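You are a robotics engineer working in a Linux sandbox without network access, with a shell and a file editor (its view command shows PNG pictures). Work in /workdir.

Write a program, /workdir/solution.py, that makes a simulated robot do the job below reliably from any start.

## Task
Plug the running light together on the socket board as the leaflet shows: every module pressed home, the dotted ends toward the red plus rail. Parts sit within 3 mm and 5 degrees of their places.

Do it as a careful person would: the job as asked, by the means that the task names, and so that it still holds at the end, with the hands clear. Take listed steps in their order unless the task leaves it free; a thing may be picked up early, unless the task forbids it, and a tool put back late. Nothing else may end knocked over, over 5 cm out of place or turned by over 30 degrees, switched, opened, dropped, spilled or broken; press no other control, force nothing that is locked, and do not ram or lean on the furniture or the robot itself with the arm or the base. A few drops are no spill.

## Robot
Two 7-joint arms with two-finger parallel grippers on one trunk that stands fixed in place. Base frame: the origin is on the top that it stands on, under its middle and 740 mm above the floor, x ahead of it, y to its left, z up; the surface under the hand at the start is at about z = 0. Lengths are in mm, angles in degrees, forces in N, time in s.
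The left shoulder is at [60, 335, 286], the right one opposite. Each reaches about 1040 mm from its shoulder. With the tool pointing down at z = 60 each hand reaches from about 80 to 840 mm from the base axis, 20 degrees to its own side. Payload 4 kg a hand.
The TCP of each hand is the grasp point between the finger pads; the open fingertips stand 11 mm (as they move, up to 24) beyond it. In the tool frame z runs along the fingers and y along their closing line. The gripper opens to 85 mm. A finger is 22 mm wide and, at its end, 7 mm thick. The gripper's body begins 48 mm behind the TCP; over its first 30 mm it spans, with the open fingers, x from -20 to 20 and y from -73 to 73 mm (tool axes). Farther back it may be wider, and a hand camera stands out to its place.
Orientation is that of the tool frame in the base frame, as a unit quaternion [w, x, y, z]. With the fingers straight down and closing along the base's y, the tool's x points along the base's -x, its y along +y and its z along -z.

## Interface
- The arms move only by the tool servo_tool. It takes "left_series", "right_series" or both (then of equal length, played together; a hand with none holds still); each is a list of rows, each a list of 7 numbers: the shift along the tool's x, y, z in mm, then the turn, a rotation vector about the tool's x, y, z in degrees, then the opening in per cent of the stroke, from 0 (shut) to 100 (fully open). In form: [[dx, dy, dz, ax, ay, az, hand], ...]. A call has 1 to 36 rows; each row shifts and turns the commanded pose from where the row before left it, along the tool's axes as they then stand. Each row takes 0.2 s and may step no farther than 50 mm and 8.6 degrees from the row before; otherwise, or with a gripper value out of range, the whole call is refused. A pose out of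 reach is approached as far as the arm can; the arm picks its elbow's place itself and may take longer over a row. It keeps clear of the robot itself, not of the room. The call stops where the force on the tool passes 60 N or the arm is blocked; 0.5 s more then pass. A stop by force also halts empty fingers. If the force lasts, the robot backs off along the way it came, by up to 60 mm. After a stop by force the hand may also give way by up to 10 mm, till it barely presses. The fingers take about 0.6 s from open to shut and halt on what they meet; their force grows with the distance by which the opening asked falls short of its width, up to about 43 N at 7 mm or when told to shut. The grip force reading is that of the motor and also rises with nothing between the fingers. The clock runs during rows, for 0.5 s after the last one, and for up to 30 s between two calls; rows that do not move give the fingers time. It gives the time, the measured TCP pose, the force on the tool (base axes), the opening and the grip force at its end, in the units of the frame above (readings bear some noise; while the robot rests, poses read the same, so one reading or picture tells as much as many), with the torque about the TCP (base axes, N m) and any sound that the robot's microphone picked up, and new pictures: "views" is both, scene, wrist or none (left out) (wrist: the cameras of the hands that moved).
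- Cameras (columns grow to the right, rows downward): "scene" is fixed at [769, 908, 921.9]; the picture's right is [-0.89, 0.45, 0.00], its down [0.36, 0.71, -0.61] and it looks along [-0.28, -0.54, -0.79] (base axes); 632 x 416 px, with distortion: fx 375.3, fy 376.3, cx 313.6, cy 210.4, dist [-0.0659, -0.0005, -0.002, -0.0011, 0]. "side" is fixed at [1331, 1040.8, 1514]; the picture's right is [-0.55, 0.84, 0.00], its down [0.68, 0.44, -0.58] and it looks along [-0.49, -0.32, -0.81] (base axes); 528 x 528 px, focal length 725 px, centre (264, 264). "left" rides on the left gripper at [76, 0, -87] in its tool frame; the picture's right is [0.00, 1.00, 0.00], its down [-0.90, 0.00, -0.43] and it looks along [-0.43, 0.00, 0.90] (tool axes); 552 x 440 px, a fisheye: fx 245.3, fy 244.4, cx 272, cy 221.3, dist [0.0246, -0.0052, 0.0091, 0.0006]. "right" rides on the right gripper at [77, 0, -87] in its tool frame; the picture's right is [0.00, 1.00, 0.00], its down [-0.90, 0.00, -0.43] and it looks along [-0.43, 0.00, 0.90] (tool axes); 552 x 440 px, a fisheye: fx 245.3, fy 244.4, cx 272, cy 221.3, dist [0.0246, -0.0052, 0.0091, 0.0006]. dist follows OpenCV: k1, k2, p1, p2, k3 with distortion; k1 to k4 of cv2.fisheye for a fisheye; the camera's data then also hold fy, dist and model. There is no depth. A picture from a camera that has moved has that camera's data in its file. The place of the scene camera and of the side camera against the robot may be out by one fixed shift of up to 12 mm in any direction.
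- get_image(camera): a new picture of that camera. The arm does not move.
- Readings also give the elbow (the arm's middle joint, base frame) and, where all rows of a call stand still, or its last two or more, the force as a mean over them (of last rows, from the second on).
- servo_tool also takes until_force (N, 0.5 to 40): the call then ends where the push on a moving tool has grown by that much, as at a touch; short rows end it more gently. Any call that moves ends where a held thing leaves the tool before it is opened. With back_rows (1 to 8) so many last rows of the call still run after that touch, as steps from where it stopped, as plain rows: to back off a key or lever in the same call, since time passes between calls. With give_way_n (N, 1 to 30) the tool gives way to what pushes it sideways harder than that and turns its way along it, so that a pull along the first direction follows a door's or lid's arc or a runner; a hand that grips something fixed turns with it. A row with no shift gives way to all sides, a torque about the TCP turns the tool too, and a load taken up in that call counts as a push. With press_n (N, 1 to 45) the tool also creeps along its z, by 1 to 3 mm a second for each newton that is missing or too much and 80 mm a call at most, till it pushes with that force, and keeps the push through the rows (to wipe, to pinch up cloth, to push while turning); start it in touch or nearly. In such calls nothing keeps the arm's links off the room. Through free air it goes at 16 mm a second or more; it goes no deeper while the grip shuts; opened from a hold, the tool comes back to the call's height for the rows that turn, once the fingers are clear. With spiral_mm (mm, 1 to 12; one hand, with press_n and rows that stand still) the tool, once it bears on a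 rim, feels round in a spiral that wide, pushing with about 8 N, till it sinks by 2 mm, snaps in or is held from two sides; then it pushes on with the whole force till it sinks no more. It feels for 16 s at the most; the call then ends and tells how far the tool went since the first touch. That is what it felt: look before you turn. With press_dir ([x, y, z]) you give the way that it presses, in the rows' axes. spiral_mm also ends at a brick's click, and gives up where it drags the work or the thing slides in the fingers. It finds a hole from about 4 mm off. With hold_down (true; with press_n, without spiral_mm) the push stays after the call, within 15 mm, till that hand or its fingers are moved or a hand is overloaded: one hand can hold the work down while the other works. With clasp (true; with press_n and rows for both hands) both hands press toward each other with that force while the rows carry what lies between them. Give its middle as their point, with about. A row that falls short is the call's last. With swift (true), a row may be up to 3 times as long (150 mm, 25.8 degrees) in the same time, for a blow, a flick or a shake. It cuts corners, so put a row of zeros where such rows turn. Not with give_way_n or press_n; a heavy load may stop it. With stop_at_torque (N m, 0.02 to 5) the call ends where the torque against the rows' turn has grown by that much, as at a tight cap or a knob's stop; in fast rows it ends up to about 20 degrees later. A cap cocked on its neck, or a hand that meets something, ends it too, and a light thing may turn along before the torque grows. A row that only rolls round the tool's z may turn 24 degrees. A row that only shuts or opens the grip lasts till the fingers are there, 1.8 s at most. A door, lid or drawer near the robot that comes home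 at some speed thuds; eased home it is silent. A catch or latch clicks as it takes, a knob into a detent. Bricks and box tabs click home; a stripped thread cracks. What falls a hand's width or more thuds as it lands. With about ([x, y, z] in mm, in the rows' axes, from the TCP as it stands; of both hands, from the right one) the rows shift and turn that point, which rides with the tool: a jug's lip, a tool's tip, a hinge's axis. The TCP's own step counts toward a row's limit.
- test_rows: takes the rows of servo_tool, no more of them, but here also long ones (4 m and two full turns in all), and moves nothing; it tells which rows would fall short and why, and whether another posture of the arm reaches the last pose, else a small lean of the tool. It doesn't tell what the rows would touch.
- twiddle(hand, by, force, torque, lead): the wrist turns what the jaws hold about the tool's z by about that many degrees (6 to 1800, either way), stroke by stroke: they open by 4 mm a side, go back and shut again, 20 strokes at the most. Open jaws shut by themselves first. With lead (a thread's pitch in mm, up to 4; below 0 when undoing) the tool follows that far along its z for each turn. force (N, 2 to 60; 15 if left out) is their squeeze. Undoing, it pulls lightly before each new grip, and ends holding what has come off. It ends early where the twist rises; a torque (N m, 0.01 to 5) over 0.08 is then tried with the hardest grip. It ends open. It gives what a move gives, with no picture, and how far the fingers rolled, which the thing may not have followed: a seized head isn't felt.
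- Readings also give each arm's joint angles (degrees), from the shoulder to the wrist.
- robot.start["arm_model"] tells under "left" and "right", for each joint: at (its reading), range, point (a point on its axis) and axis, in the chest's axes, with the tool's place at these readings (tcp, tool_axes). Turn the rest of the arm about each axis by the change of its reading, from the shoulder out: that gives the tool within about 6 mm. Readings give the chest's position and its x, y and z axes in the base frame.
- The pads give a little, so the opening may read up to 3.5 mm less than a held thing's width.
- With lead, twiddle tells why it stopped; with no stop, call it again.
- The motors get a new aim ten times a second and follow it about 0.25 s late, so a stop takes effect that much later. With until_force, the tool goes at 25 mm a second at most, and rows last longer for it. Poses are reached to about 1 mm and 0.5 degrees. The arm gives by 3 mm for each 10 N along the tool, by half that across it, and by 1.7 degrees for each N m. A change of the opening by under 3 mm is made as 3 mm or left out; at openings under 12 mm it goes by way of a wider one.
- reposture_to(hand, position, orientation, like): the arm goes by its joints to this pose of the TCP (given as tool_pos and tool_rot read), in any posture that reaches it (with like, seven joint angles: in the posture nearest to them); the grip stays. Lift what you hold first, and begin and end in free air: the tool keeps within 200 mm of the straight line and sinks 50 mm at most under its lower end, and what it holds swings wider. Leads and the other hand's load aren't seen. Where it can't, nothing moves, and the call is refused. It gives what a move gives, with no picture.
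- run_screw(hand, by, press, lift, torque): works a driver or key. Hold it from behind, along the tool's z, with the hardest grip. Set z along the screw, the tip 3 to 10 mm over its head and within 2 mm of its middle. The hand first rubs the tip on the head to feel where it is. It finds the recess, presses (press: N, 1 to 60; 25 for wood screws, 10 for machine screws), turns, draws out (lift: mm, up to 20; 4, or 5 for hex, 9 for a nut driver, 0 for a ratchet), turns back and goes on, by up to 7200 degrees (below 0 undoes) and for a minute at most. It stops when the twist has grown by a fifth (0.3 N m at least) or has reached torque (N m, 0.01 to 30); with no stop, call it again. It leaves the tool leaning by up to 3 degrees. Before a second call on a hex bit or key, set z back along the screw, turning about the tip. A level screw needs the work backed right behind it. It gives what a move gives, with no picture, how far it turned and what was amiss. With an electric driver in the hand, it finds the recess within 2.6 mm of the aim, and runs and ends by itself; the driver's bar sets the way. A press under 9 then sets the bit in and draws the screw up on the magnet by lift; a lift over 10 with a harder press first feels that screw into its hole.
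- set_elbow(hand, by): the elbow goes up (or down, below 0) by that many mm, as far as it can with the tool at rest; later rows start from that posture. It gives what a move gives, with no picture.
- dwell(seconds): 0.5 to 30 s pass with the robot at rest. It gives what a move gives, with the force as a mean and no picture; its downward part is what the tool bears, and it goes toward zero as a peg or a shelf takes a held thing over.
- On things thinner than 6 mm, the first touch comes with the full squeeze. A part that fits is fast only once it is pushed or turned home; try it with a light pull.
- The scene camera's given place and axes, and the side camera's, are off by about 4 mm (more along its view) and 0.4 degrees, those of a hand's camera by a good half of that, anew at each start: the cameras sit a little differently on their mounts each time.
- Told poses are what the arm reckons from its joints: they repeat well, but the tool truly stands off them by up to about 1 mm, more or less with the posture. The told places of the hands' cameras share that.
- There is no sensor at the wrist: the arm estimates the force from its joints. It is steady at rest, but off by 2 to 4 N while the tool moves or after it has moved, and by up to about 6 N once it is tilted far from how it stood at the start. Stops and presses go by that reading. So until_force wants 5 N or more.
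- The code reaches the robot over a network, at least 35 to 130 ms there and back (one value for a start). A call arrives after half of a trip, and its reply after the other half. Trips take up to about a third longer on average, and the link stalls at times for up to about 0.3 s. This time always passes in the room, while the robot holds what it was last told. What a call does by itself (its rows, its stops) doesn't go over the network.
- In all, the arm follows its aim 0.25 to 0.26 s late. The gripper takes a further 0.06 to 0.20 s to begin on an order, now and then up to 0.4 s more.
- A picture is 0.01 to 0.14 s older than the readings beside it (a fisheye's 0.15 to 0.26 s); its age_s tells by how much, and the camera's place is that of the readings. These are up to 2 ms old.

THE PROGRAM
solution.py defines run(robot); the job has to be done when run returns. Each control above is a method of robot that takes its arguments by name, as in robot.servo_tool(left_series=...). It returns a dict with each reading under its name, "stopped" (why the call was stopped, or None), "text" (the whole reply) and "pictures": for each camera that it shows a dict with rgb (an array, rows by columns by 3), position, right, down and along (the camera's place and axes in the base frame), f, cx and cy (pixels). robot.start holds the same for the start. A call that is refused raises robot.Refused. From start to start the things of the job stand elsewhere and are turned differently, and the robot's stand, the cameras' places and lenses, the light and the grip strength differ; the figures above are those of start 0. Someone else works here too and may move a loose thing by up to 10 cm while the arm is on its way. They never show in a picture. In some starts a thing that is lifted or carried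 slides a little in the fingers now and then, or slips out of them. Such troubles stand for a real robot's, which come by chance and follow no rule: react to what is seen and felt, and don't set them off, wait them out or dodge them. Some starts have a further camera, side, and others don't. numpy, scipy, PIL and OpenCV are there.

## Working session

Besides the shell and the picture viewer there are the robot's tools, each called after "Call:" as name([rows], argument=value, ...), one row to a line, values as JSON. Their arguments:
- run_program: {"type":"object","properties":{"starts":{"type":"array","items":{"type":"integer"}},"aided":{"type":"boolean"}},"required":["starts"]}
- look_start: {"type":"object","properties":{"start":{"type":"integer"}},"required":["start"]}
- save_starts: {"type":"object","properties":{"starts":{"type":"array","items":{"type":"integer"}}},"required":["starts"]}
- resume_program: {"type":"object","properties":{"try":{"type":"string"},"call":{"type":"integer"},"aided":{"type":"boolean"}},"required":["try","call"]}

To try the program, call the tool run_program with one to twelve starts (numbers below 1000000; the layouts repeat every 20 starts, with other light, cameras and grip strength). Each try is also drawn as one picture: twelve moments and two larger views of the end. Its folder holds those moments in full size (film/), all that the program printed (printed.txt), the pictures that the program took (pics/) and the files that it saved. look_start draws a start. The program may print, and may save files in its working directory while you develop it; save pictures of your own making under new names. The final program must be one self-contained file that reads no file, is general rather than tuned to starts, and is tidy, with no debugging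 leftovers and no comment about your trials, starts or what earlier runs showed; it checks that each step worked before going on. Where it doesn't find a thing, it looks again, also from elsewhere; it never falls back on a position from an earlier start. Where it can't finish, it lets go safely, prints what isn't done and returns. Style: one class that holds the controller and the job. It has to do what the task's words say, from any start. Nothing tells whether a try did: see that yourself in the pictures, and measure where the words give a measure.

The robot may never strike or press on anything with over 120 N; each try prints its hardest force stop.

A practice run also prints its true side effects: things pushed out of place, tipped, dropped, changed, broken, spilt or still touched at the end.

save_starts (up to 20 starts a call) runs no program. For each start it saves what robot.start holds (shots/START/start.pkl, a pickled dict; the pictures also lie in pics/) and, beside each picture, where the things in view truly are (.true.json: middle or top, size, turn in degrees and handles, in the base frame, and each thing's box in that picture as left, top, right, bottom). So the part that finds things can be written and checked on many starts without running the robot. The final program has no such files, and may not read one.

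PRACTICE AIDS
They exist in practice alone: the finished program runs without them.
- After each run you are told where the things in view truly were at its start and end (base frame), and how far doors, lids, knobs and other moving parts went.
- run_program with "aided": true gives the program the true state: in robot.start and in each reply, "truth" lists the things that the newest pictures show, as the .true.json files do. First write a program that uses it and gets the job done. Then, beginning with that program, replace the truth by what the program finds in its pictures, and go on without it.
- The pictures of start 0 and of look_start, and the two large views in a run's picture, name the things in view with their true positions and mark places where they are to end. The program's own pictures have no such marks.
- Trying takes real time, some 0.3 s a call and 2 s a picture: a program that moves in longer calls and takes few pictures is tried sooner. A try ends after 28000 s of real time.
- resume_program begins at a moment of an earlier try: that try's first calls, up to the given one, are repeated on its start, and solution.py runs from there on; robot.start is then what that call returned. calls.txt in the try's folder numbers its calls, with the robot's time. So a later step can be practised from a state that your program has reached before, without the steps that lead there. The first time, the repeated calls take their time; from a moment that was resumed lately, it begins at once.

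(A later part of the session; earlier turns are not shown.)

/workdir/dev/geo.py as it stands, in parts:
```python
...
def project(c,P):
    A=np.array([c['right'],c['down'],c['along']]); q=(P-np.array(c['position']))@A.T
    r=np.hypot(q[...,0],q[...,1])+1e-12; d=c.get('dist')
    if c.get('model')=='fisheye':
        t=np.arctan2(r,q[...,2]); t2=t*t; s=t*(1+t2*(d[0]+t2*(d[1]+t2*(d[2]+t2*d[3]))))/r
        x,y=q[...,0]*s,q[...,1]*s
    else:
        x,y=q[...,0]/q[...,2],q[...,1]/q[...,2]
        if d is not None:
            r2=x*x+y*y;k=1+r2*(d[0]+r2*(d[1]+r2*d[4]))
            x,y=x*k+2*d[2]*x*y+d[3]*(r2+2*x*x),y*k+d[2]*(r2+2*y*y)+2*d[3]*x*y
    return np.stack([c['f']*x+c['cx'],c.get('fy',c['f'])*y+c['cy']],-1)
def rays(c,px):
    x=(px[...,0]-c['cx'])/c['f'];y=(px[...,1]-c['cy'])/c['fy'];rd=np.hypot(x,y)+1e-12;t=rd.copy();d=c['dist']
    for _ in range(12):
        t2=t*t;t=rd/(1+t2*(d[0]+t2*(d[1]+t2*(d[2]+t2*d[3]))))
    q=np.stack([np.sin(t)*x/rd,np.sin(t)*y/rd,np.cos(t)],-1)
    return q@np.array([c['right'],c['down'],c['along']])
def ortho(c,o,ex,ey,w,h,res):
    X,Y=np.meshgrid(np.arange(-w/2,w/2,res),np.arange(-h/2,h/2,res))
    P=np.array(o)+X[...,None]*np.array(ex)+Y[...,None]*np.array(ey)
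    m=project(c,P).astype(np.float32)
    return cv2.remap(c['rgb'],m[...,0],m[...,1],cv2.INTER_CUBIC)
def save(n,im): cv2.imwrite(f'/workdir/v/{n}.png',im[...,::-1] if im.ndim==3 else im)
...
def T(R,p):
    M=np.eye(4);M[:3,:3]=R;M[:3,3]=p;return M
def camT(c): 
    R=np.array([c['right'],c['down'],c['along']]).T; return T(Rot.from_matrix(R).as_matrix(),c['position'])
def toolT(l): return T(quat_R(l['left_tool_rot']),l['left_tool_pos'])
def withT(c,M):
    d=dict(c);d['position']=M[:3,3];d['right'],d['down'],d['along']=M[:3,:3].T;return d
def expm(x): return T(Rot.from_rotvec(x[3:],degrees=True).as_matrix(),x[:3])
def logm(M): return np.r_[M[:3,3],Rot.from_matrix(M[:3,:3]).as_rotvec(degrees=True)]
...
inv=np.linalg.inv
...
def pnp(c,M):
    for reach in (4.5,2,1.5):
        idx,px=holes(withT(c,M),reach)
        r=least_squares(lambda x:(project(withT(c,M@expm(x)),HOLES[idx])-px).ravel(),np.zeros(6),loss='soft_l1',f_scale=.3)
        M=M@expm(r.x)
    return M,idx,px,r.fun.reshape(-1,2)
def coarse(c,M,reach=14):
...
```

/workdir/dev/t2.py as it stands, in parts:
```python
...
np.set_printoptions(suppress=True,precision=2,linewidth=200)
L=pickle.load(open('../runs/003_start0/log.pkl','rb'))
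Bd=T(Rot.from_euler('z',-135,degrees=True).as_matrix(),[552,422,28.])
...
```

View /workdir/v/a.png

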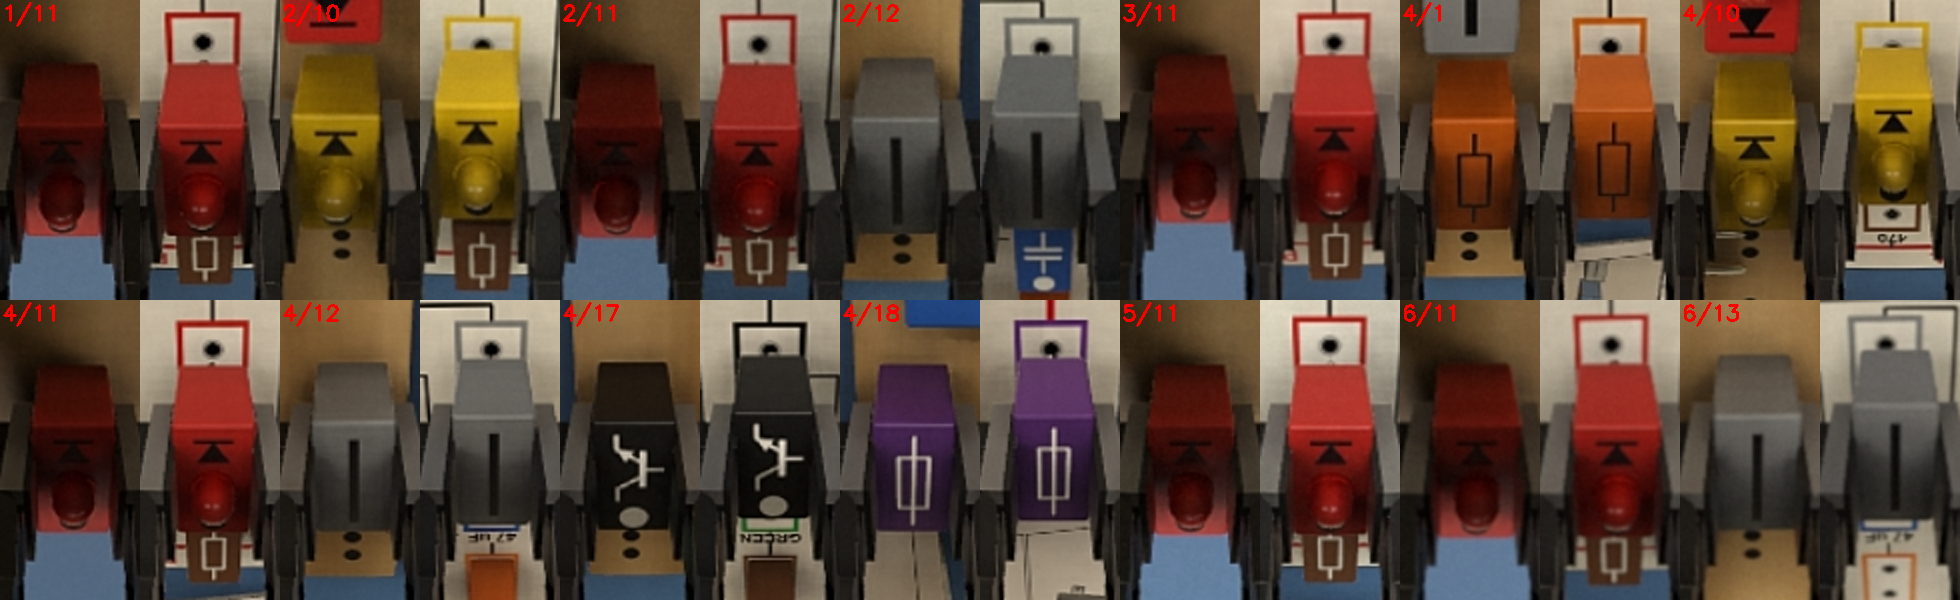

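```bash
cd /workdir/dev; cat > data.py <<'EOF'
from geo import *
import os
Bd=T(Rot.from_euler('z',-135.0,degrees=True).as_matrix(),[562.35,413.42,25.])
STARTS=(1,2,3,4,5,6,7,8,9,10,11,13)
JOB=[((202,-25.5),0,(-90,54),'orange'),((247,25.5),0,(0,54),'orange'),((292,-76.5),0,(90,54),'orange'),
((-202,25.5),0,(-45,54),'brown'),((-202,-25.5),0,(45,54),'brown'),((247,-76.5),0,(135,54),'brown'),
((-202,-76.5),0,(-90,0),'capacitor'),((-247,25.5),0,(0,0),'capacitor'),((-292,-76.5),1,(90,0),'capacitor'),
((-292,-25.5),0,(135,0),'green'),((-247,-25.5),0,(45,0),'yellow'),((-247,-76.5),1,(-45,0),'red'),
((202,25.5),0,(-90,-54),'link'),((247,-25.5),0,(0,-54),'link'),((292,-25.5),0,(90,-54),'link'),
((-292,25.5),1,(-45,-54),'transistor'),((202,-76.5),0,(45,-54),'transistor'),((292,25.5),0,(135,-54),'transistor'),((-202,76.5),0,(-135,54),'fuse')]
def load(s):
    f=f'/workdir/dev/cache{s}.pkl'
    if os.path.exists(f): return pickle.load(open(f,'rb'))
    L=pickle.load(open(f'/workdir/runs/005_start{s}/log.pkl','rb'));D={n:(r['pictures']['left'],l) for n,r,l in L}
    V=[]
    for n in('wide','cal0','cal1','cal2'):
        c,l=D[n];M,idx,px,res=pnp(c,coarse(c,inv(Bd)@camT(c)));V.append((c,M))
    def fun(x):
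        return np.concatenate([logm(inv(Bd@expm([x[0],x[1],0,0,0,x[2]])@M)@camT(c)@expm(x[3:]))*[1,1,1,3,3,3] for c,M in V])
    r=least_squares(fun,np.zeros(9));B=Bd@expm([*r.x[:2],0,0,0,r.x[2]]);X=expm(r.x[3:])
    print(s,np.round(r.x,2),np.round(np.abs(r.fun).max(),2))
    out={n:(withT(c,inv(B)@camT(c)@X),inv(B)@toolT(l),l) for n,(c,l) in D.items()}
    pickle.dump(out,open(f,'wb'));return out
EOF
cat > t4.py <<'EOF'
from data import *
np.set_printoptions(suppress=True,precision=2,linewidth=200)
acc={}
for s in STARTS:
    D=load(s)
    for k,((x,y),flip,t,kind) in enumerate(JOB):
        sg=-1 if flip else 1
        c=D[f'rack{int(np.sign(x))*247}_{10 if y<0 else 70}'][0]
        if abs(x)!=247 and kind in('red','yellow','green'): continue
        p=ortho(c,[x,y,25],[sg,0,0],[0,-sg,0],25,41,.1).astype(np.float32)
        if k in (0,1,2,3,4,5,6,12,13,14,16,17,18):
            p=ortho(D[f'above{k}'][0],[x,y,25],[sg,0,0],[0,-sg,0],25,41,.1).astype(np.float32)
        elif kind not in('red','yellow'): continue
        acc.setdefault(kind,[]).append(p)
g=[];M={}
for kind,ps in acc.items():
    m=np.mean(ps,0)
    for it in range(2):
        al=[];sh=[]
        for p in ps:
            r=cv2.matchTemplate(p.mean(2),m.mean(2)[35:-35,35:-35],cv2.TM_CCOEFF_NORMED);y,x=np.unravel_index(r.argmax(),r.shape)
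            sh.append((x-35,y-35))
        sh=np.array(sh,float);sh-=np.median(sh,0)
        m=np.mean([cv2.warpAffine(p,np.float32([[1,0,-a],[0,1,-b]]),p.shape[1::-1],borderMode=cv2.BORDER_REPLICATE) for p,(a,b) in zip(ps,sh)],0)
    print(kind,len(ps),sh.std(0)*.1);M[kind]=m
    im=np.clip(m*1.3,0,255).astype(np.uint8)
    for i in range(-10,11,5): im[:8,125+i*10]=255
    for i in range(-20,21,5): im[205+i*10,:8]=255
    g.append(im)
pickle.dump(M,open('tops.pkl','wb'))
save('a',np.hstack(g))
EOF
python3 t4.py
```

```text
1 [ 1.21 -0.3  -0.7   2.51  0.21  3.28 -0.17 -0.04  0.69] 0.29
2 [ 0.51 -0.96  0.    3.23  0.61  3.19  0.07  0.04 -0.13] 0.32
3 [ 0.63 -0.61  0.21 -0.45  1.42 -0.23 -0.23  0.03 -0.33] 0.2
4 [ 1.13  0.25  0.17 -0.94 -1.21 -0.96 -0.08  0.18  0.  ] 0.51
5 [-0.67 -0.31  0.11 -0.04 -1.46  0.41 -0.46  0.05 -0.17] 0.42
6 [ 0.92  1.33 -1.02  0.13 -0.89  4.74 -0.13 -0.34  0.88] 0.5
7 [-0.62 -0.04  0.1   1.02 -0.06 -0.51 -0.   -0.02  0.05] 0.54
8 [-1.18 -0.92  0.    1.44  0.32  2.24  0.19  0.04  0.23] 0.23
9 [-0.69 -0.81 -0.13 -0.75 -1.    0.65 -0.34 -0.35  0.36] 0.41
10 [-0.51  0.69 -0.35  3.78 -1.59  4.32 -0.22 -0.48  0.19] 0.33
11 [ 0.66 -0.1  -0.34  1.01 -0.31  2.47  0.11 -0.39  0.58] 0.36
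13 [-0.87 -0.17 -0.05 -0.22 -1.69  1.81 -0.14 -0.14  0.09] 0.2
orange 36 [0.38 1.49]
brown 36 [0.46 1.49]
capacitor 12 [0.43 1.36]
yellow 12 [0.59 1.41]
red 12 [0.5 1.4]
link 36 [0.54 0.92]
transistor 24 [0.8  0.96]
fuse 12 [0.7  1.37]
```

View /workdir/v/a.png

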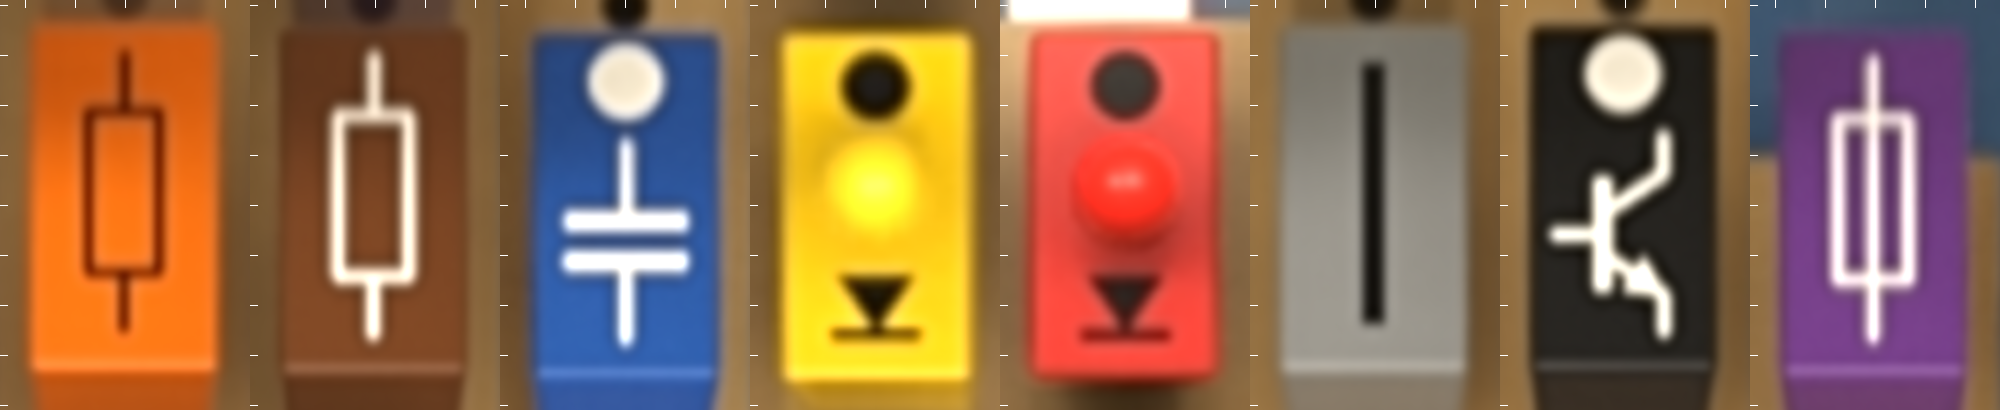

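```bash
cd /workdir/dev; cat > t5.py <<'EOF'
from data import *
g=[]
for s in range(20):
    S=pickle.load(open(f'../shots/{s}/start.pkl','rb'))
    c=S['pictures']['side'];c=withT(c,inv(Bd)@camT(c))
    im=ortho(c,[0,60,-25],[1,0,0],[0,-1,0],900,700,2.5)
    cv2.putText(im,str(s),(2,20),0,.7,(255,0,0),2)
    for y in(100,150,200): cv2.line(im,(0,int((410-y)/2.5)),(30,int((410-y)/2.5)),(255,255,0),1)
    g.append(im)
save('a',np.vstack([np.hstack(g[j:j+5]) for j in range(0,20,5)]))
# leaflet corners by triangulation in start 0
L=pickle.load(open('../runs/003_start0/log.pkl','rb'));C={n:r['pictures']['left'] for n,r,l in L}
def tri(obs):
    A=np.zeros((3,3));b=np.zeros(3)
    for n,px in obs:
        c=withT(C[n],inv(Bd)@camT(C[n])@expm([-2,1,3.8,-.13,.05,.07]));d=rays(c,np.array(px,float));P=np.eye(3)-np.outer(d,d);A+=P;b+=P@c['position']
    return np.linalg.solve(A,b).round()
k=2208/2156
def q(x,y,col): return (x*k-552*col,y*k)
print(tri([('leaf0',q(758,105,1)),('leaf2',q(1712,121,3))]),tri([('leaf0',q(1015,142,1)),('leaf2',q(2009,127,3))]),tri([('leaf0',q(762,308,1)),('leaf1',q(1241,304,2))]))
EOF
python3 t5.py
```

```text
[161. 184. -20.] [-258.  218.  -20.] [164. 276. 230.]
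```

View /workdir/v/a.png

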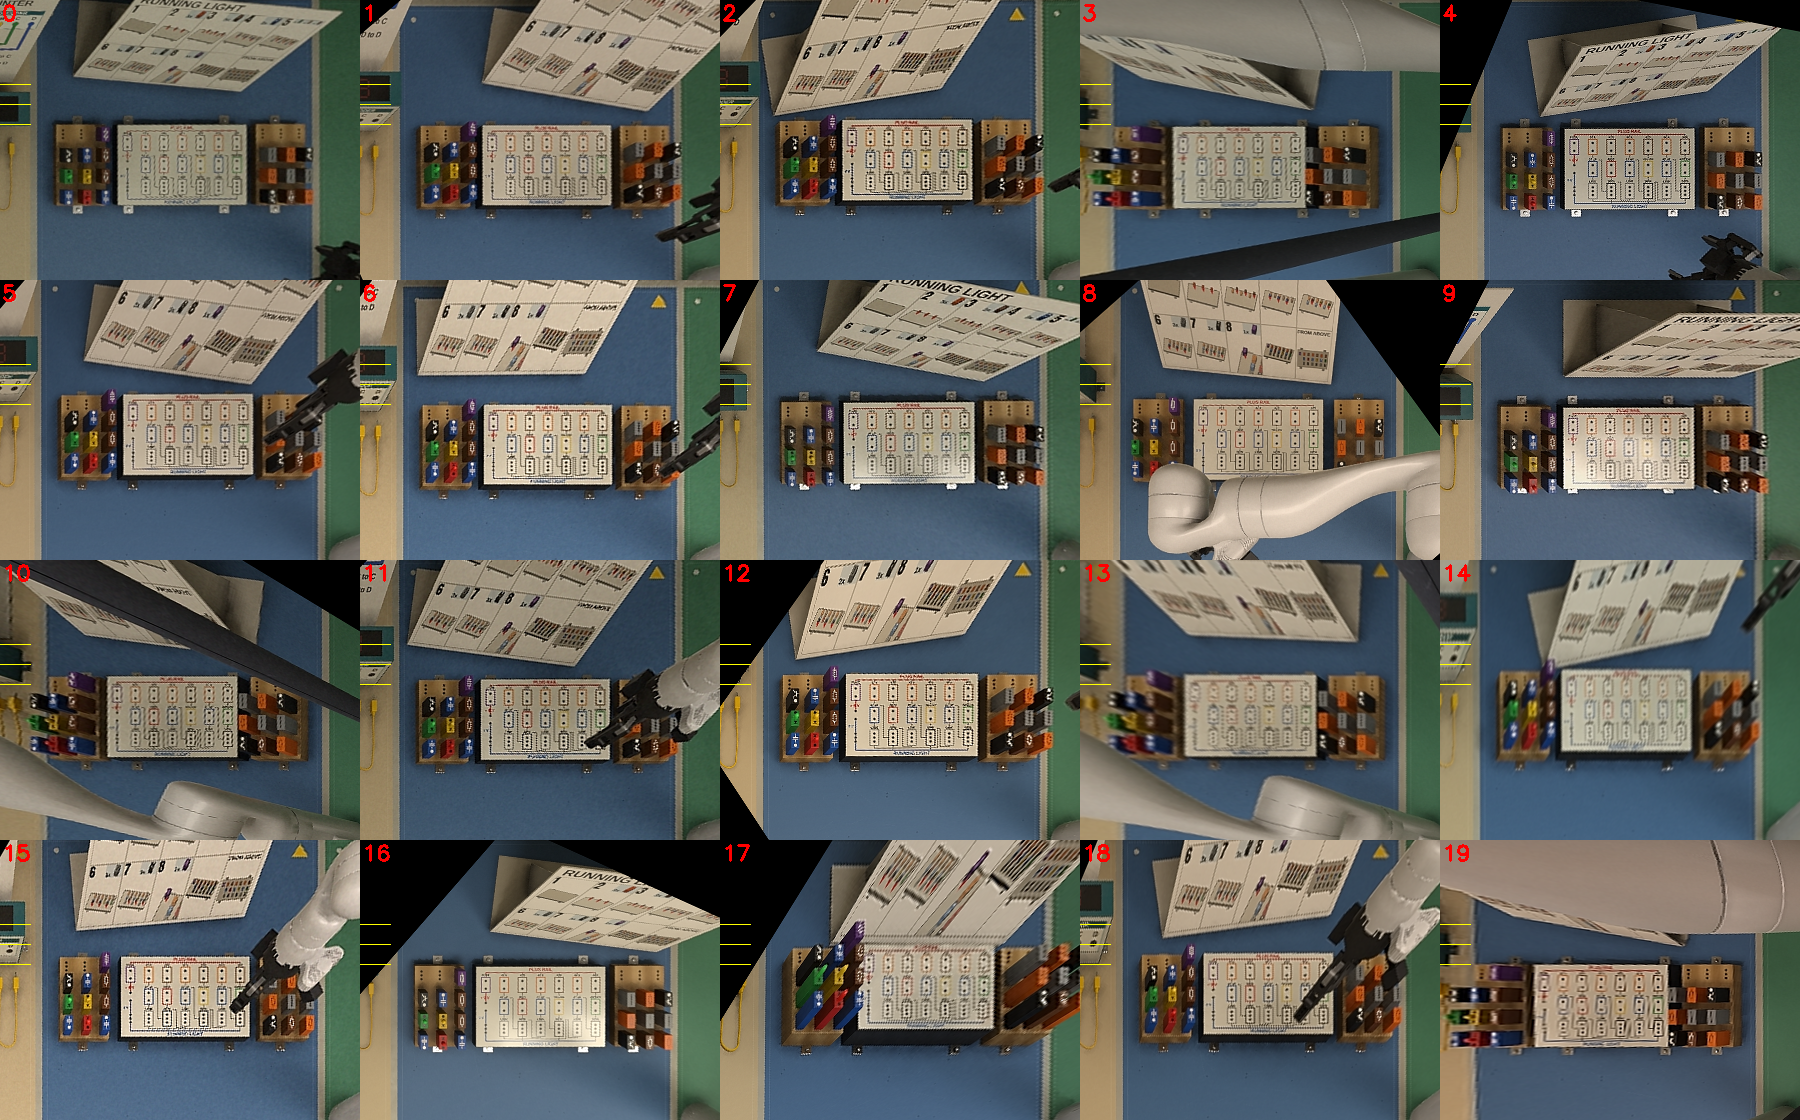

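```bash
cd /workdir; ls; ls dev runs; cat dev/base.py; cat dev/geo.py; cat dev/data.py
```

```text
dev
pics
runs
shots
solution.py
start0
v
dev:
base.py
cache1.pkl
cache10.pkl
cache11.pkl
cache13.pkl
cache2.pkl
cache3.pkl
cache4.pkl
cache5.pkl
cache6.pkl
cache7.pkl
cache8.pkl
cache9.pkl
data.py
geo.py
t1.py
t2.py
t3.py
t4.py
t5.py
tops.pkl

runs:
002_start0
003_start0
004_start0
005_start1
005_start10
005_start11
005_start13
005_start2
005_start3
005_start4
005_start5
005_start6
005_start7
005_start8
005_start9
import numpy as np, pickle
from scipy.spatial.transform import Rotation as Rot

def quat_R(q): return Rot.from_quat([q[1],q[2],q[3],q[0]]).as_matrix()
def down(yaw, tilt=0.0):
    R = Rot.from_euler('z', yaw, degrees=True).as_matrix() @ np.diag([-1.,1.,-1.])
    return R @ Rot.from_euler('y', tilt, degrees=True).as_matrix()
class B:
    def __init__(s, robot):
        s.r=robot; s.last=robot.start; s.grip=100.; s.log=[]
    def pose(s): return np.array(s.last['left_tool_pos']), quat_R(s.last['left_tool_rot'])
    def rows(s,p,R,step=40,turn=8,grip=None,n=None):
        p0,R0=s.pose(); p=np.array(p,float)
        rv=Rot.from_matrix(R0.T@R).as_rotvec(degrees=True)
        n=n or max(1,int(np.ceil(max(np.linalg.norm(p-p0)/step,np.linalg.norm(rv)/turn))))
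        if grip is not None: s.grip=grip
        out=[];Rc=R0
        for i in range(n):
            out.append([*map(float,Rc.T@(p-p0)/n),*map(float,rv/n),float(s.grip)])
            Rc=Rc@Rot.from_rotvec(rv/n,degrees=True).as_matrix()
        return out
    def servo(s,rows,**k):
        s.last=s.r.servo_tool(left_series=rows,**k); return s.last
    def move(s,p,R,step=40,turn=8,grip=None,**k):
        s.servo(s.rows(p,R,step,turn,grip),**k)
        p1,R1=s.pose()
        print('move',np.round(p,1),'err',np.round(p1-p,2),np.round(Rot.from_matrix(R1@R.T).as_rotvec(degrees=True),2),'F',s.last['left_contact_force'],'open',s.last['left_opening'],s.last['left_grasp_force'],'t',s.last['time'],s.last['stopped'],s.last['left_joint angles'])
        return s.last
    def snap(s,name):
        r=s.r.get_image(camera='left')
        s.log.append((name,r,s.last))
        pickle.dump(s.log,open('log.pkl','wb'))
        return r
import numpy as np, cv2, pickle, json, glob
from scipy.spatial.transform import Rotation as Rot
def quat_R(q): return Rot.from_quat([q[1],q[2],q[3],q[0]]).as_matrix()
def project(c,P):
    A=np.array([c['right'],c['down'],c['along']]); q=(P-np.array(c['position']))@A.T
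    r=np.hypot(q[...,0],q[...,1])+1e-12; d=c.get('dist')
    if c.get('model')=='fisheye':
        t=np.arctan2(r,q[...,2]); t2=t*t; s=t*(1+t2*(d[0]+t2*(d[1]+t2*(d[2]+t2*d[3]))))/r
        x,y=q[...,0]*s,q[...,1]*s
    else:
        x,y=q[...,0]/q[...,2],q[...,1]/q[...,2]
        if d is not None:
            r2=x*x+y*y;k=1+r2*(d[0]+r2*(d[1]+r2*d[4]))
            x,y=x*k+2*d[2]*x*y+d[3]*(r2+2*x*x),y*k+d[2]*(r2+2*y*y)+2*d[3]*x*y
    return np.stack([c['f']*x+c['cx'],c.get('fy',c['f'])*y+c['cy']],-1)
def rays(c,px):
    x=(px[...,0]-c['cx'])/c['f'];y=(px[...,1]-c['cy'])/c['fy'];rd=np.hypot(x,y)+1e-12;t=rd.copy();d=c['dist']
    for _ in range(12):
        t2=t*t;t=rd/(1+t2*(d[0]+t2*(d[1]+t2*(d[2]+t2*d[3]))))
    q=np.stack([np.sin(t)*x/rd,np.sin(t)*y/rd,np.cos(t)],-1)
    return q@np.array([c['right'],c['down'],c['along']])
def ortho(c,o,ex,ey,w,h,res):
    X,Y=np.meshgrid(np.arange(-w/2,w/2,res),np.arange(-h/2,h/2,res))
    P=np.array(o)+X[...,None]*np.array(ex)+Y[...,None]*np.array(ey)
    m=project(c,P).astype(np.float32)
    return cv2.remap(c['rgb'],m[...,0],m[...,1],cv2.INTER_CUBIC)
def save(n,im): cv2.imwrite(f'/workdir/v/{n}.png',im[...,::-1] if im.ndim==3 else im)
from scipy.optimize import least_squares
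HOLES=np.array([[45*(i-3),54*(1-j)+d,0] for i in range(7) for j in range(3) for d in ((-9.5,9.5) if j<2 else (-9.5,0,9.5))],float)
def T(R,p):
    M=np.eye(4);M[:3,:3]=R;M[:3,3]=p;return M
def camT(c): 
    R=np.array([c['right'],c['down'],c['along']]).T; return T(Rot.from_matrix(R).as_matrix(),c['position'])
def toolT(l): return T(quat_R(l['left_tool_rot']),l['left_tool_pos'])
def withT(c,M):
    d=dict(c);d['position']=M[:3,3];d['right'],d['down'],d['along']=M[:3,:3].T;return d
def expm(x): return T(Rot.from_rotvec(x[3:],degrees=True).as_matrix(),x[:3])
def logm(M): return np.r_[M[:3,3],Rot.from_matrix(M[:3,:3]).as_rotvec(degrees=True)]
def app(M,P): return P@M[:3,:3].T+M[:3,3]
inv=np.linalg.inv
def holes(c,reach):
    "c: camera in the board frame"
    res=.25; g=dict(c); g['rgb']=c['rgb'].astype(np.float32).mean(2)
    n=int(4.2/res); yy,xx=np.mgrid[-n:n+1,-n:n+1]*res; r=np.hypot(xx,yy)
    t=np.clip((r-2.0)/1.2,0,1).astype(np.float32)
    out=[]
    for i,h in enumerate(HOLES):
        w=2*(n+int(reach/res))+1
        p=ortho(g,h+[res/2,res/2,0],[1,0,0],[0,1,0],w*res,w*res,res)
        if p.std()<3: continue
        s=cv2.matchTemplate(p,t,cv2.TM_CCOEFF_NORMED)
        y,x=np.unravel_index(s.argmax(),s.shape)
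        if s[y,x]<.8 or not(0<x<s.shape[1]-1 and 0<y<s.shape[0]-1): continue
        dx=.5*(s[y,x-1]-s[y,x+1])/(s[y,x-1]-2*s[y,x]+s[y,x+1]);dy=.5*(s[y-1,x]-s[y+1,x])/(s[y-1,x]-2*s[y,x]+s[y+1,x])
        m=s.shape[0]//2
        out.append((i,project(c,h+[(x+dx-m)*res,(y+dy-m)*res,0])))
    return np.array([o[0] for o in out]),np.array([o[1] for o in out])
def pnp(c,M):
    for reach in (4.5,2,1.5):
        idx,px=holes(withT(c,M),reach)
        r=least_squares(lambda x:(project(withT(c,M@expm(x)),HOLES[idx])-px).ravel(),np.zeros(6),loss='soft_l1',f_scale=.3)
        M=M@expm(r.x)
    return M,idx,px,r.fun.reshape(-1,2)
def coarse(c,M,reach=14):
    res=.5; g=withT(c,M); g['rgb']=c['rgb'].astype(np.float32).mean(2)
    p=np.log(np.maximum(ortho(g,[0,0,0],[1,0,0],[0,1,0],360,240,res),0)+10)
    d=cv2.GaussianBlur(p,(0,0),3.2/res)-cv2.GaussianBlur(p,(0,0),1.4/res)
    d=np.clip(d,0,.35)
    n=int(reach/res);acc=0
    for h in HOLES:
        x,y=int(round((h[0]+180)/res)),int(round((h[1]+120)/res))
        acc=acc+d[y-n:y+n+1,x-n:x+n+1]
    y,x=np.unravel_index(acc.argmax(),acc.shape)
    return T(np.eye(3),[-(x-n)*res,-(y-n)*res,0])@M
from geo import *
import os
Bd=T(Rot.from_euler('z',-135.0,degrees=True).as_matrix(),[562.35,413.42,25.])
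STARTS=(1,2,3,4,5,6,7,8,9,10,11,13)
JOB=[((202,-25.5),0,(-90,54),'orange'),((247,25.5),0,(0,54),'orange'),((292,-76.5),0,(90,54),'orange'),
((-202,25.5),0,(-45,54),'brown'),((-202,-25.5),0,(45,54),'brown'),((247,-76.5),0,(135,54),'brown'),
((-202,-76.5),0,(-90,0),'capacitor'),((-247,25.5),0,(0,0),'capacitor'),((-292,-76.5),1,(90,0),'capacitor'),
((-292,-25.5),0,(135,0),'green'),((-247,-25.5),0,(45,0),'yellow'),((-247,-76.5),1,(-45,0),'red'),
((202,25.5),0,(-90,-54),'link'),((247,-25.5),0,(0,-54),'link'),((292,-25.5),0,(90,-54),'link'),
((-292,25.5),1,(-45,-54),'transistor'),((202,-76.5),0,(45,-54),'transistor'),((292,25.5),0,(135,-54),'transistor'),((-202,76.5),0,(-135,54),'fuse')]
def load(s):
    f=f'/workdir/dev/cache{s}.pkl'
    if os.path.exists(f): return pickle.load(open(f,'rb'))
    L=pickle.load(open(f'/workdir/runs/005_start{s}/log.pkl','rb'));D={n:(r['pictures']['left'],l) for n,r,l in L}
    V=[]
    for n in('wide','cal0','cal1','cal2'):
        c,l=D[n];M,idx,px,res=pnp(c,coarse(c,inv(Bd)@camT(c)));V.append((c,M))
    def fun(x):
        return np.concatenate([logm(inv(Bd@expm([x[0],x[1],0,0,0,x[2]])@M)@camT(c)@expm(x[3:]))*[1,1,1,3,3,3] for c,M in V])
    r=least_squares(fun,np.zeros(9));B=Bd@expm([*r.x[:2],0,0,0,r.x[2]]);X=expm(r.x[3:])
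    print(s,np.round(r.x,2),np.round(np.abs(r.fun).max(),2))
    out={n:(withT(c,inv(B)@camT(c)@X),inv(B)@toolT(l),l) for n,(c,l) in D.items()}
    pickle.dump(out,open(f,'wb'));return out
```

```bash
cd /workdir; cat solution.py; ls shots/0 shots/0/pics; ls runs/005_start0 | head -20
```

```text
import numpy as np, pickle
from scipy.spatial.transform import Rotation as Rot

def quat_R(q): return Rot.from_quat([q[1],q[2],q[3],q[0]]).as_matrix()
def down(yaw, tilt=0.0):
    R = Rot.from_euler('z', yaw, degrees=True).as_matrix() @ np.diag([-1.,1.,-1.])
    return R @ Rot.from_euler('y', tilt, degrees=True).as_matrix()
class B:
    def __init__(s, robot):
        s.r=robot; s.last=robot.start; s.grip=100.; s.log=[]
    def pose(s): return np.array(s.last['left_tool_pos']), quat_R(s.last['left_tool_rot'])
    def rows(s,p,R,step=40,turn=8,grip=None,n=None):
        p0,R0=s.pose(); p=np.array(p,float)
        rv=Rot.from_matrix(R0.T@R).as_rotvec(degrees=True)
        n=n or max(1,int(np.ceil(max(np.linalg.norm(p-p0)/step,np.linalg.norm(rv)/turn))))
        if grip is not None: s.grip=grip
        out=[];Rc=R0
        for i in range(n):
            out.append([*map(float,Rc.T@(p-p0)/n),*map(float,rv/n),float(s.grip)])
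            Rc=Rc@Rot.from_rotvec(rv/n,degrees=True).as_matrix()
        return out
    def servo(s,rows,**k):
        s.last=s.r.servo_tool(left_series=rows,**k); return s.last
    def move(s,p,R,step=40,turn=8,grip=None,**k):
        s.servo(s.rows(p,R,step,turn,grip),**k)
        p1,R1=s.pose()
        print('move',np.round(p,1),'err',np.round(p1-p,2),np.round(Rot.from_matrix(R1@R.T).as_rotvec(degrees=True),2),'F',s.last['left_contact_force'],'open',s.last['left_opening'],s.last['left_grasp_force'],'t',s.last['time'],s.last['stopped'],s.last['left_joint angles'])
        return s.last
    def snap(s,name):
        r=s.r.get_image(camera='left')
        s.log.append((name,r,s.last))
        pickle.dump(s.log,open('log.pkl','wb'))
        return r
def W(x,y,z):
    a=np.radians(-135.03); return np.array([562.35+x*np.cos(a)-y*np.sin(a),413.42+x*np.sin(a)+y*np.cos(a),z])
def show(b,tag):
    r=b.last;p,R=b.pose();a=np.radians(-135.03);d=p-[562.35,413.42,0]
    print(tag,'t',r['time'],np.round([d[0]*np.cos(a)+d[1]*np.sin(a),-d[0]*np.sin(a)+d[1]*np.cos(a),d[2]],2),'F',r['left_contact_force'],'o',r['left_opening'],r['left_grasp_force'],r['stopped'],{k:v for k,v in r.items() if not k.startswith(('left','right_','chest')) and k not in('text','pictures','time','stopped','truth')})
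JOB=[((202,-25.5),0,(-90,54)),((247,25.5),0,(0,54)),((292,-76.5),0,(90,54)),
((-202,25.5),0,(-45,54)),((-202,-25.5),0,(45,54)),((247,-76.5),0,(135,54)),
((-202,-76.5),0,(-90,0)),((-247,25.5),0,(0,0)),((-292,-76.5),1,(90,0)),
((-292,-25.5),0,(135,0)),((-247,-25.5),0,(45,0)),((-247,-76.5),1,(-45,0)),
((202,25.5),0,(-90,-54)),((247,-25.5),0,(0,-54)),((292,-25.5),0,(90,-54)),
((-292,25.5),1,(-45,-54)),((202,-76.5),0,(45,-54)),((292,25.5),0,(135,-54)),((-202,76.5),0,(-135,54))]
def run(robot):
    np.set_printoptions(suppress=True)
    b=B(robot)
    def keep(name):
        if name:
            b.log.append((name,{'pictures':b.last['pictures']},{k:v for k,v in b.last.items() if k!='pictures'}))
    def go(*pts,name=None,still=0,tag='go',**k):
        rows=[];last=b.last;p0,R0=b.pose()
        for x,y,z,yaw,step in pts:
            R=down(yaw);p=W(x,y,z)
            rv=Rot.from_matrix(R0.T@R).as_rotvec(degrees=True)
            n=max(1,int(np.ceil(max(np.linalg.norm(p-p0)/step,np.linalg.norm(rv)/8))))
            Rc=R0
            for i in range(n):
                rows.append([*map(float,Rc.T@(p-p0)/n),*map(float,rv/n),float(b.grip)])
                Rc=Rc@Rot.from_rotvec(rv/n,degrees=True).as_matrix()
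            p0,R0=p,R
        rows+=[[0,0,0,0,0,0,b.grip]]*still
        while len(rows)>36: b.servo(rows[:36]); rows=rows[36:]
        if name: k['views']='wrist'
        b.servo(rows,**k); show(b,name or tag); keep(name)
    b.grip=100
    go((0,0,230,-45,45),name='wide',still=3)
    go((0,-20,135,-135,45),name='cal1',still=3)
    go((0,-50,135,-225,45),name='cal2',still=3)
    go((0,-20,135,-135,45),(0,10,135,-45,45),name='cal0',still=3)
    for x in (-247,247):
        for y in (10,70): go((x,y,140,-45,45),name=f'rack{x}_{y}',still=3)
    b.grip=38
    for n,((sx,sy),flip,(tx,ty)) in enumerate(JOB):
        yaw=-225 if flip else -45
        pre=[(sx,sy,122,-135,45)] if flip else []
        go(*pre,(sx,sy,122,yaw,45),(sx,sy,95,yaw,30),name=f'above{n}',still=2)
        go((sx,sy,52,yaw,15),still=1)
        b.grip=0; go(name=f'grip{n}',still=2)
        pre=[((sx+tx)/2,(sy+ty)/2,122,-135,45)] if flip else []
        go((sx,sy,72,yaw,10),(sx,sy,122,yaw,30),*pre,(tx,ty,122,-45,40),(tx,ty,80,-45,20),name=f'over{n}',still=2)
        if b.last['left_opening']>15 and not b.last['stopped']:
            go((tx,ty,60,-45,4),until_force=10,tag='feel')
            if b.pose()[0][2]<67:
                p=b.pose()[0]
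                b.servo([[0,0,4,0,0,0,0]]*5+[[0,0,0,0,0,0,0]],until_force=24); show(b,'press')
            else: print('MISSED',n); b.snap(f'missed{n}'); go((tx,ty,122,-45,20)); go((0,-150,122,-45,40),(0,-150,60,-45,20))
        else:
            print('LOST',n); b.servo([[0,0,0,0,0,0,0]]*5,views='both'); keep(f'lost{n}')
        b.grip=38; go(still=2,tag='open')
        p=b.pose()[0]
        b.servo(b.rows([p[0],p[1],122],down(-45),step=25))
    go((0,10,135,-45,45),name='end',still=3)
    pickle.dump(b.log,open('log.pkl','wb'))
shots/0:
pics
start.pkl

shots/0/pics:
000_left.json
000_left.png
000_left.true.json
000_right.json
000_right.png
000_right.true.json
000_scene.json
000_scene.png
000_scene.true.json
000_side.json
000_side.png
000_side.true.jsonls: cannot access 'runs/005_start0': No such file or directory
```

View /workdir/start0/pics/000_scene.png

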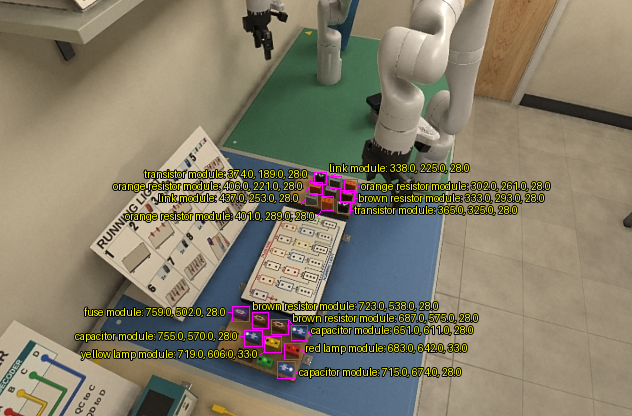

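View /workdir/start0/pics/000_left.png

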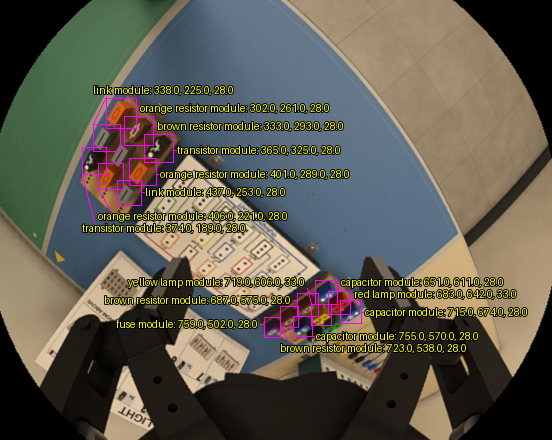

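```bash
cd /workdir; ls v | head -80; cat shots/0/pics/000_left.json; python3 -c "
import pickle
s=pickle.load(open('shots/0/start.pkl','rb'))
print(s.keys()); print(s['arm_model']['left']); print(s['text'][:1500])"
```

```text
a.png
b.png
scene0.png
scene18.png
scene9.png
{"position": [317.0, 504.3, 403.4], "right": [0.0013, 1.0, 0.0002], "down": [0.9015, -0.0013, 0.4329], "along": [0.4329, -0.0003, -0.9015], "f": 245.3, "cx": 272.0, "cy": 221.3, "fy": 244.4, "dist": [0.0246, -0.0052, 0.0091, 0.0006], "model": "fisheye", "age_s": 0.206}dict_keys(['stopped', 'text', 'time', 'left_tool_pos', 'left_tool_rot', 'left_contact_force', 'left_moment', 'left_opening', 'left_grasp_force', 'left_joint angles', 'left_elbow', 'right_tool_pos', 'right_tool_rot', 'right_contact_force', 'right_moment', 'right_opening', 'right_grasp_force', 'right_joint angles', 'right_elbow', 'chest position', 'chest axes', 'pictures', 'arm_model'])
{'at': [-3.3, 9.97, 29.59, 94.97, -5.07, 76.36, -146.26], 'range': [[-175.0, 175.0], [-126.0, 126.0], [-175.0, 175.0], [2.0, 145.0], [-175.0, 175.0], [-117.0, 117.0], [-175.0, 175.0]], 'point': [[60.0, 330.0, -128.3], [59.7, 335.4, 0.0], [95.7, 343.8, 207.2], [135.5, 340.6, 413.9], [307.4, 447.6, 364.3], [393.1, 504.6, 339.4], [393.3, 504.5, 171.9]], 'axis': [[0.0, 0.0, -1.0], [-0.0576, 0.9983, 0.0], [0.1728, 0.01, 0.9849], [-0.5356, 0.8401, 0.0855], [0.8085, 0.5394, -0.2354], [-0.5551, 0.8318, -0.0004], [0.0006, -0.0001, -1.0]], 'slides': [False, False, False, False, False, False, False], 'tcp': [393.4, 504.5, 29.9], 'tool_axes': [[-1.0, 0.0003, -0.0006], [0.0003, 1.0, -0.0001], [0.0006, -0.0001, -1.0]]}
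time: 0.0
left_tool_pos: [393.4, 504.5, 315.6]
left_tool_rot: [0.0, 0.0, 1.0, 0.0]
left_contact_force: [0.0, 0.0, 0.0]
left_moment: [0.0, 0.0, 0.0]
left_opening: 85.2
left_grasp_force: 0.0
left_joint angles: [-3.3, 10.0, 29.6, 95.0, -5.1, 76.4, -146.3]
left_elbow: [134.9, 341.0, 700.0]
right_tool_pos: [364.7, -258.2, 244.2]
right_tool_rot: [0.001, -0.001, 1.0, -0.001]
right_contact_force: [0.0, 0.0, 0.0]
right_moment: [0.0, 0.0, 0.0]
right_opening: 85.2
right_grasp_force: 0.0
right_joint angles: [-105.2, -39.7, -76.3, 112.3, -38.9, 81.1, -140.2]
right_elbow: [122.0, -63.0, 606.0]
chest position: [0.1, 0.1, 285.7]
chest axes: [[1.0, 0.0, 0.0], [0.0, 1.0, 0.0], [0.0, 0.0, 1.0]]
```

```bash
cd /workdir/dev; cat > t6.py <<'E'
from data import *
D=load(4)
ims=[D[n][0]['rgb'] for n in ('wide','rack-247_10','rack247_70','over10')]
save('a',np.vstack([np.hstack(ims[:2]),np.hstack(ims[2:])]))
E
python3 t6.py
```

```text
(no output)
```

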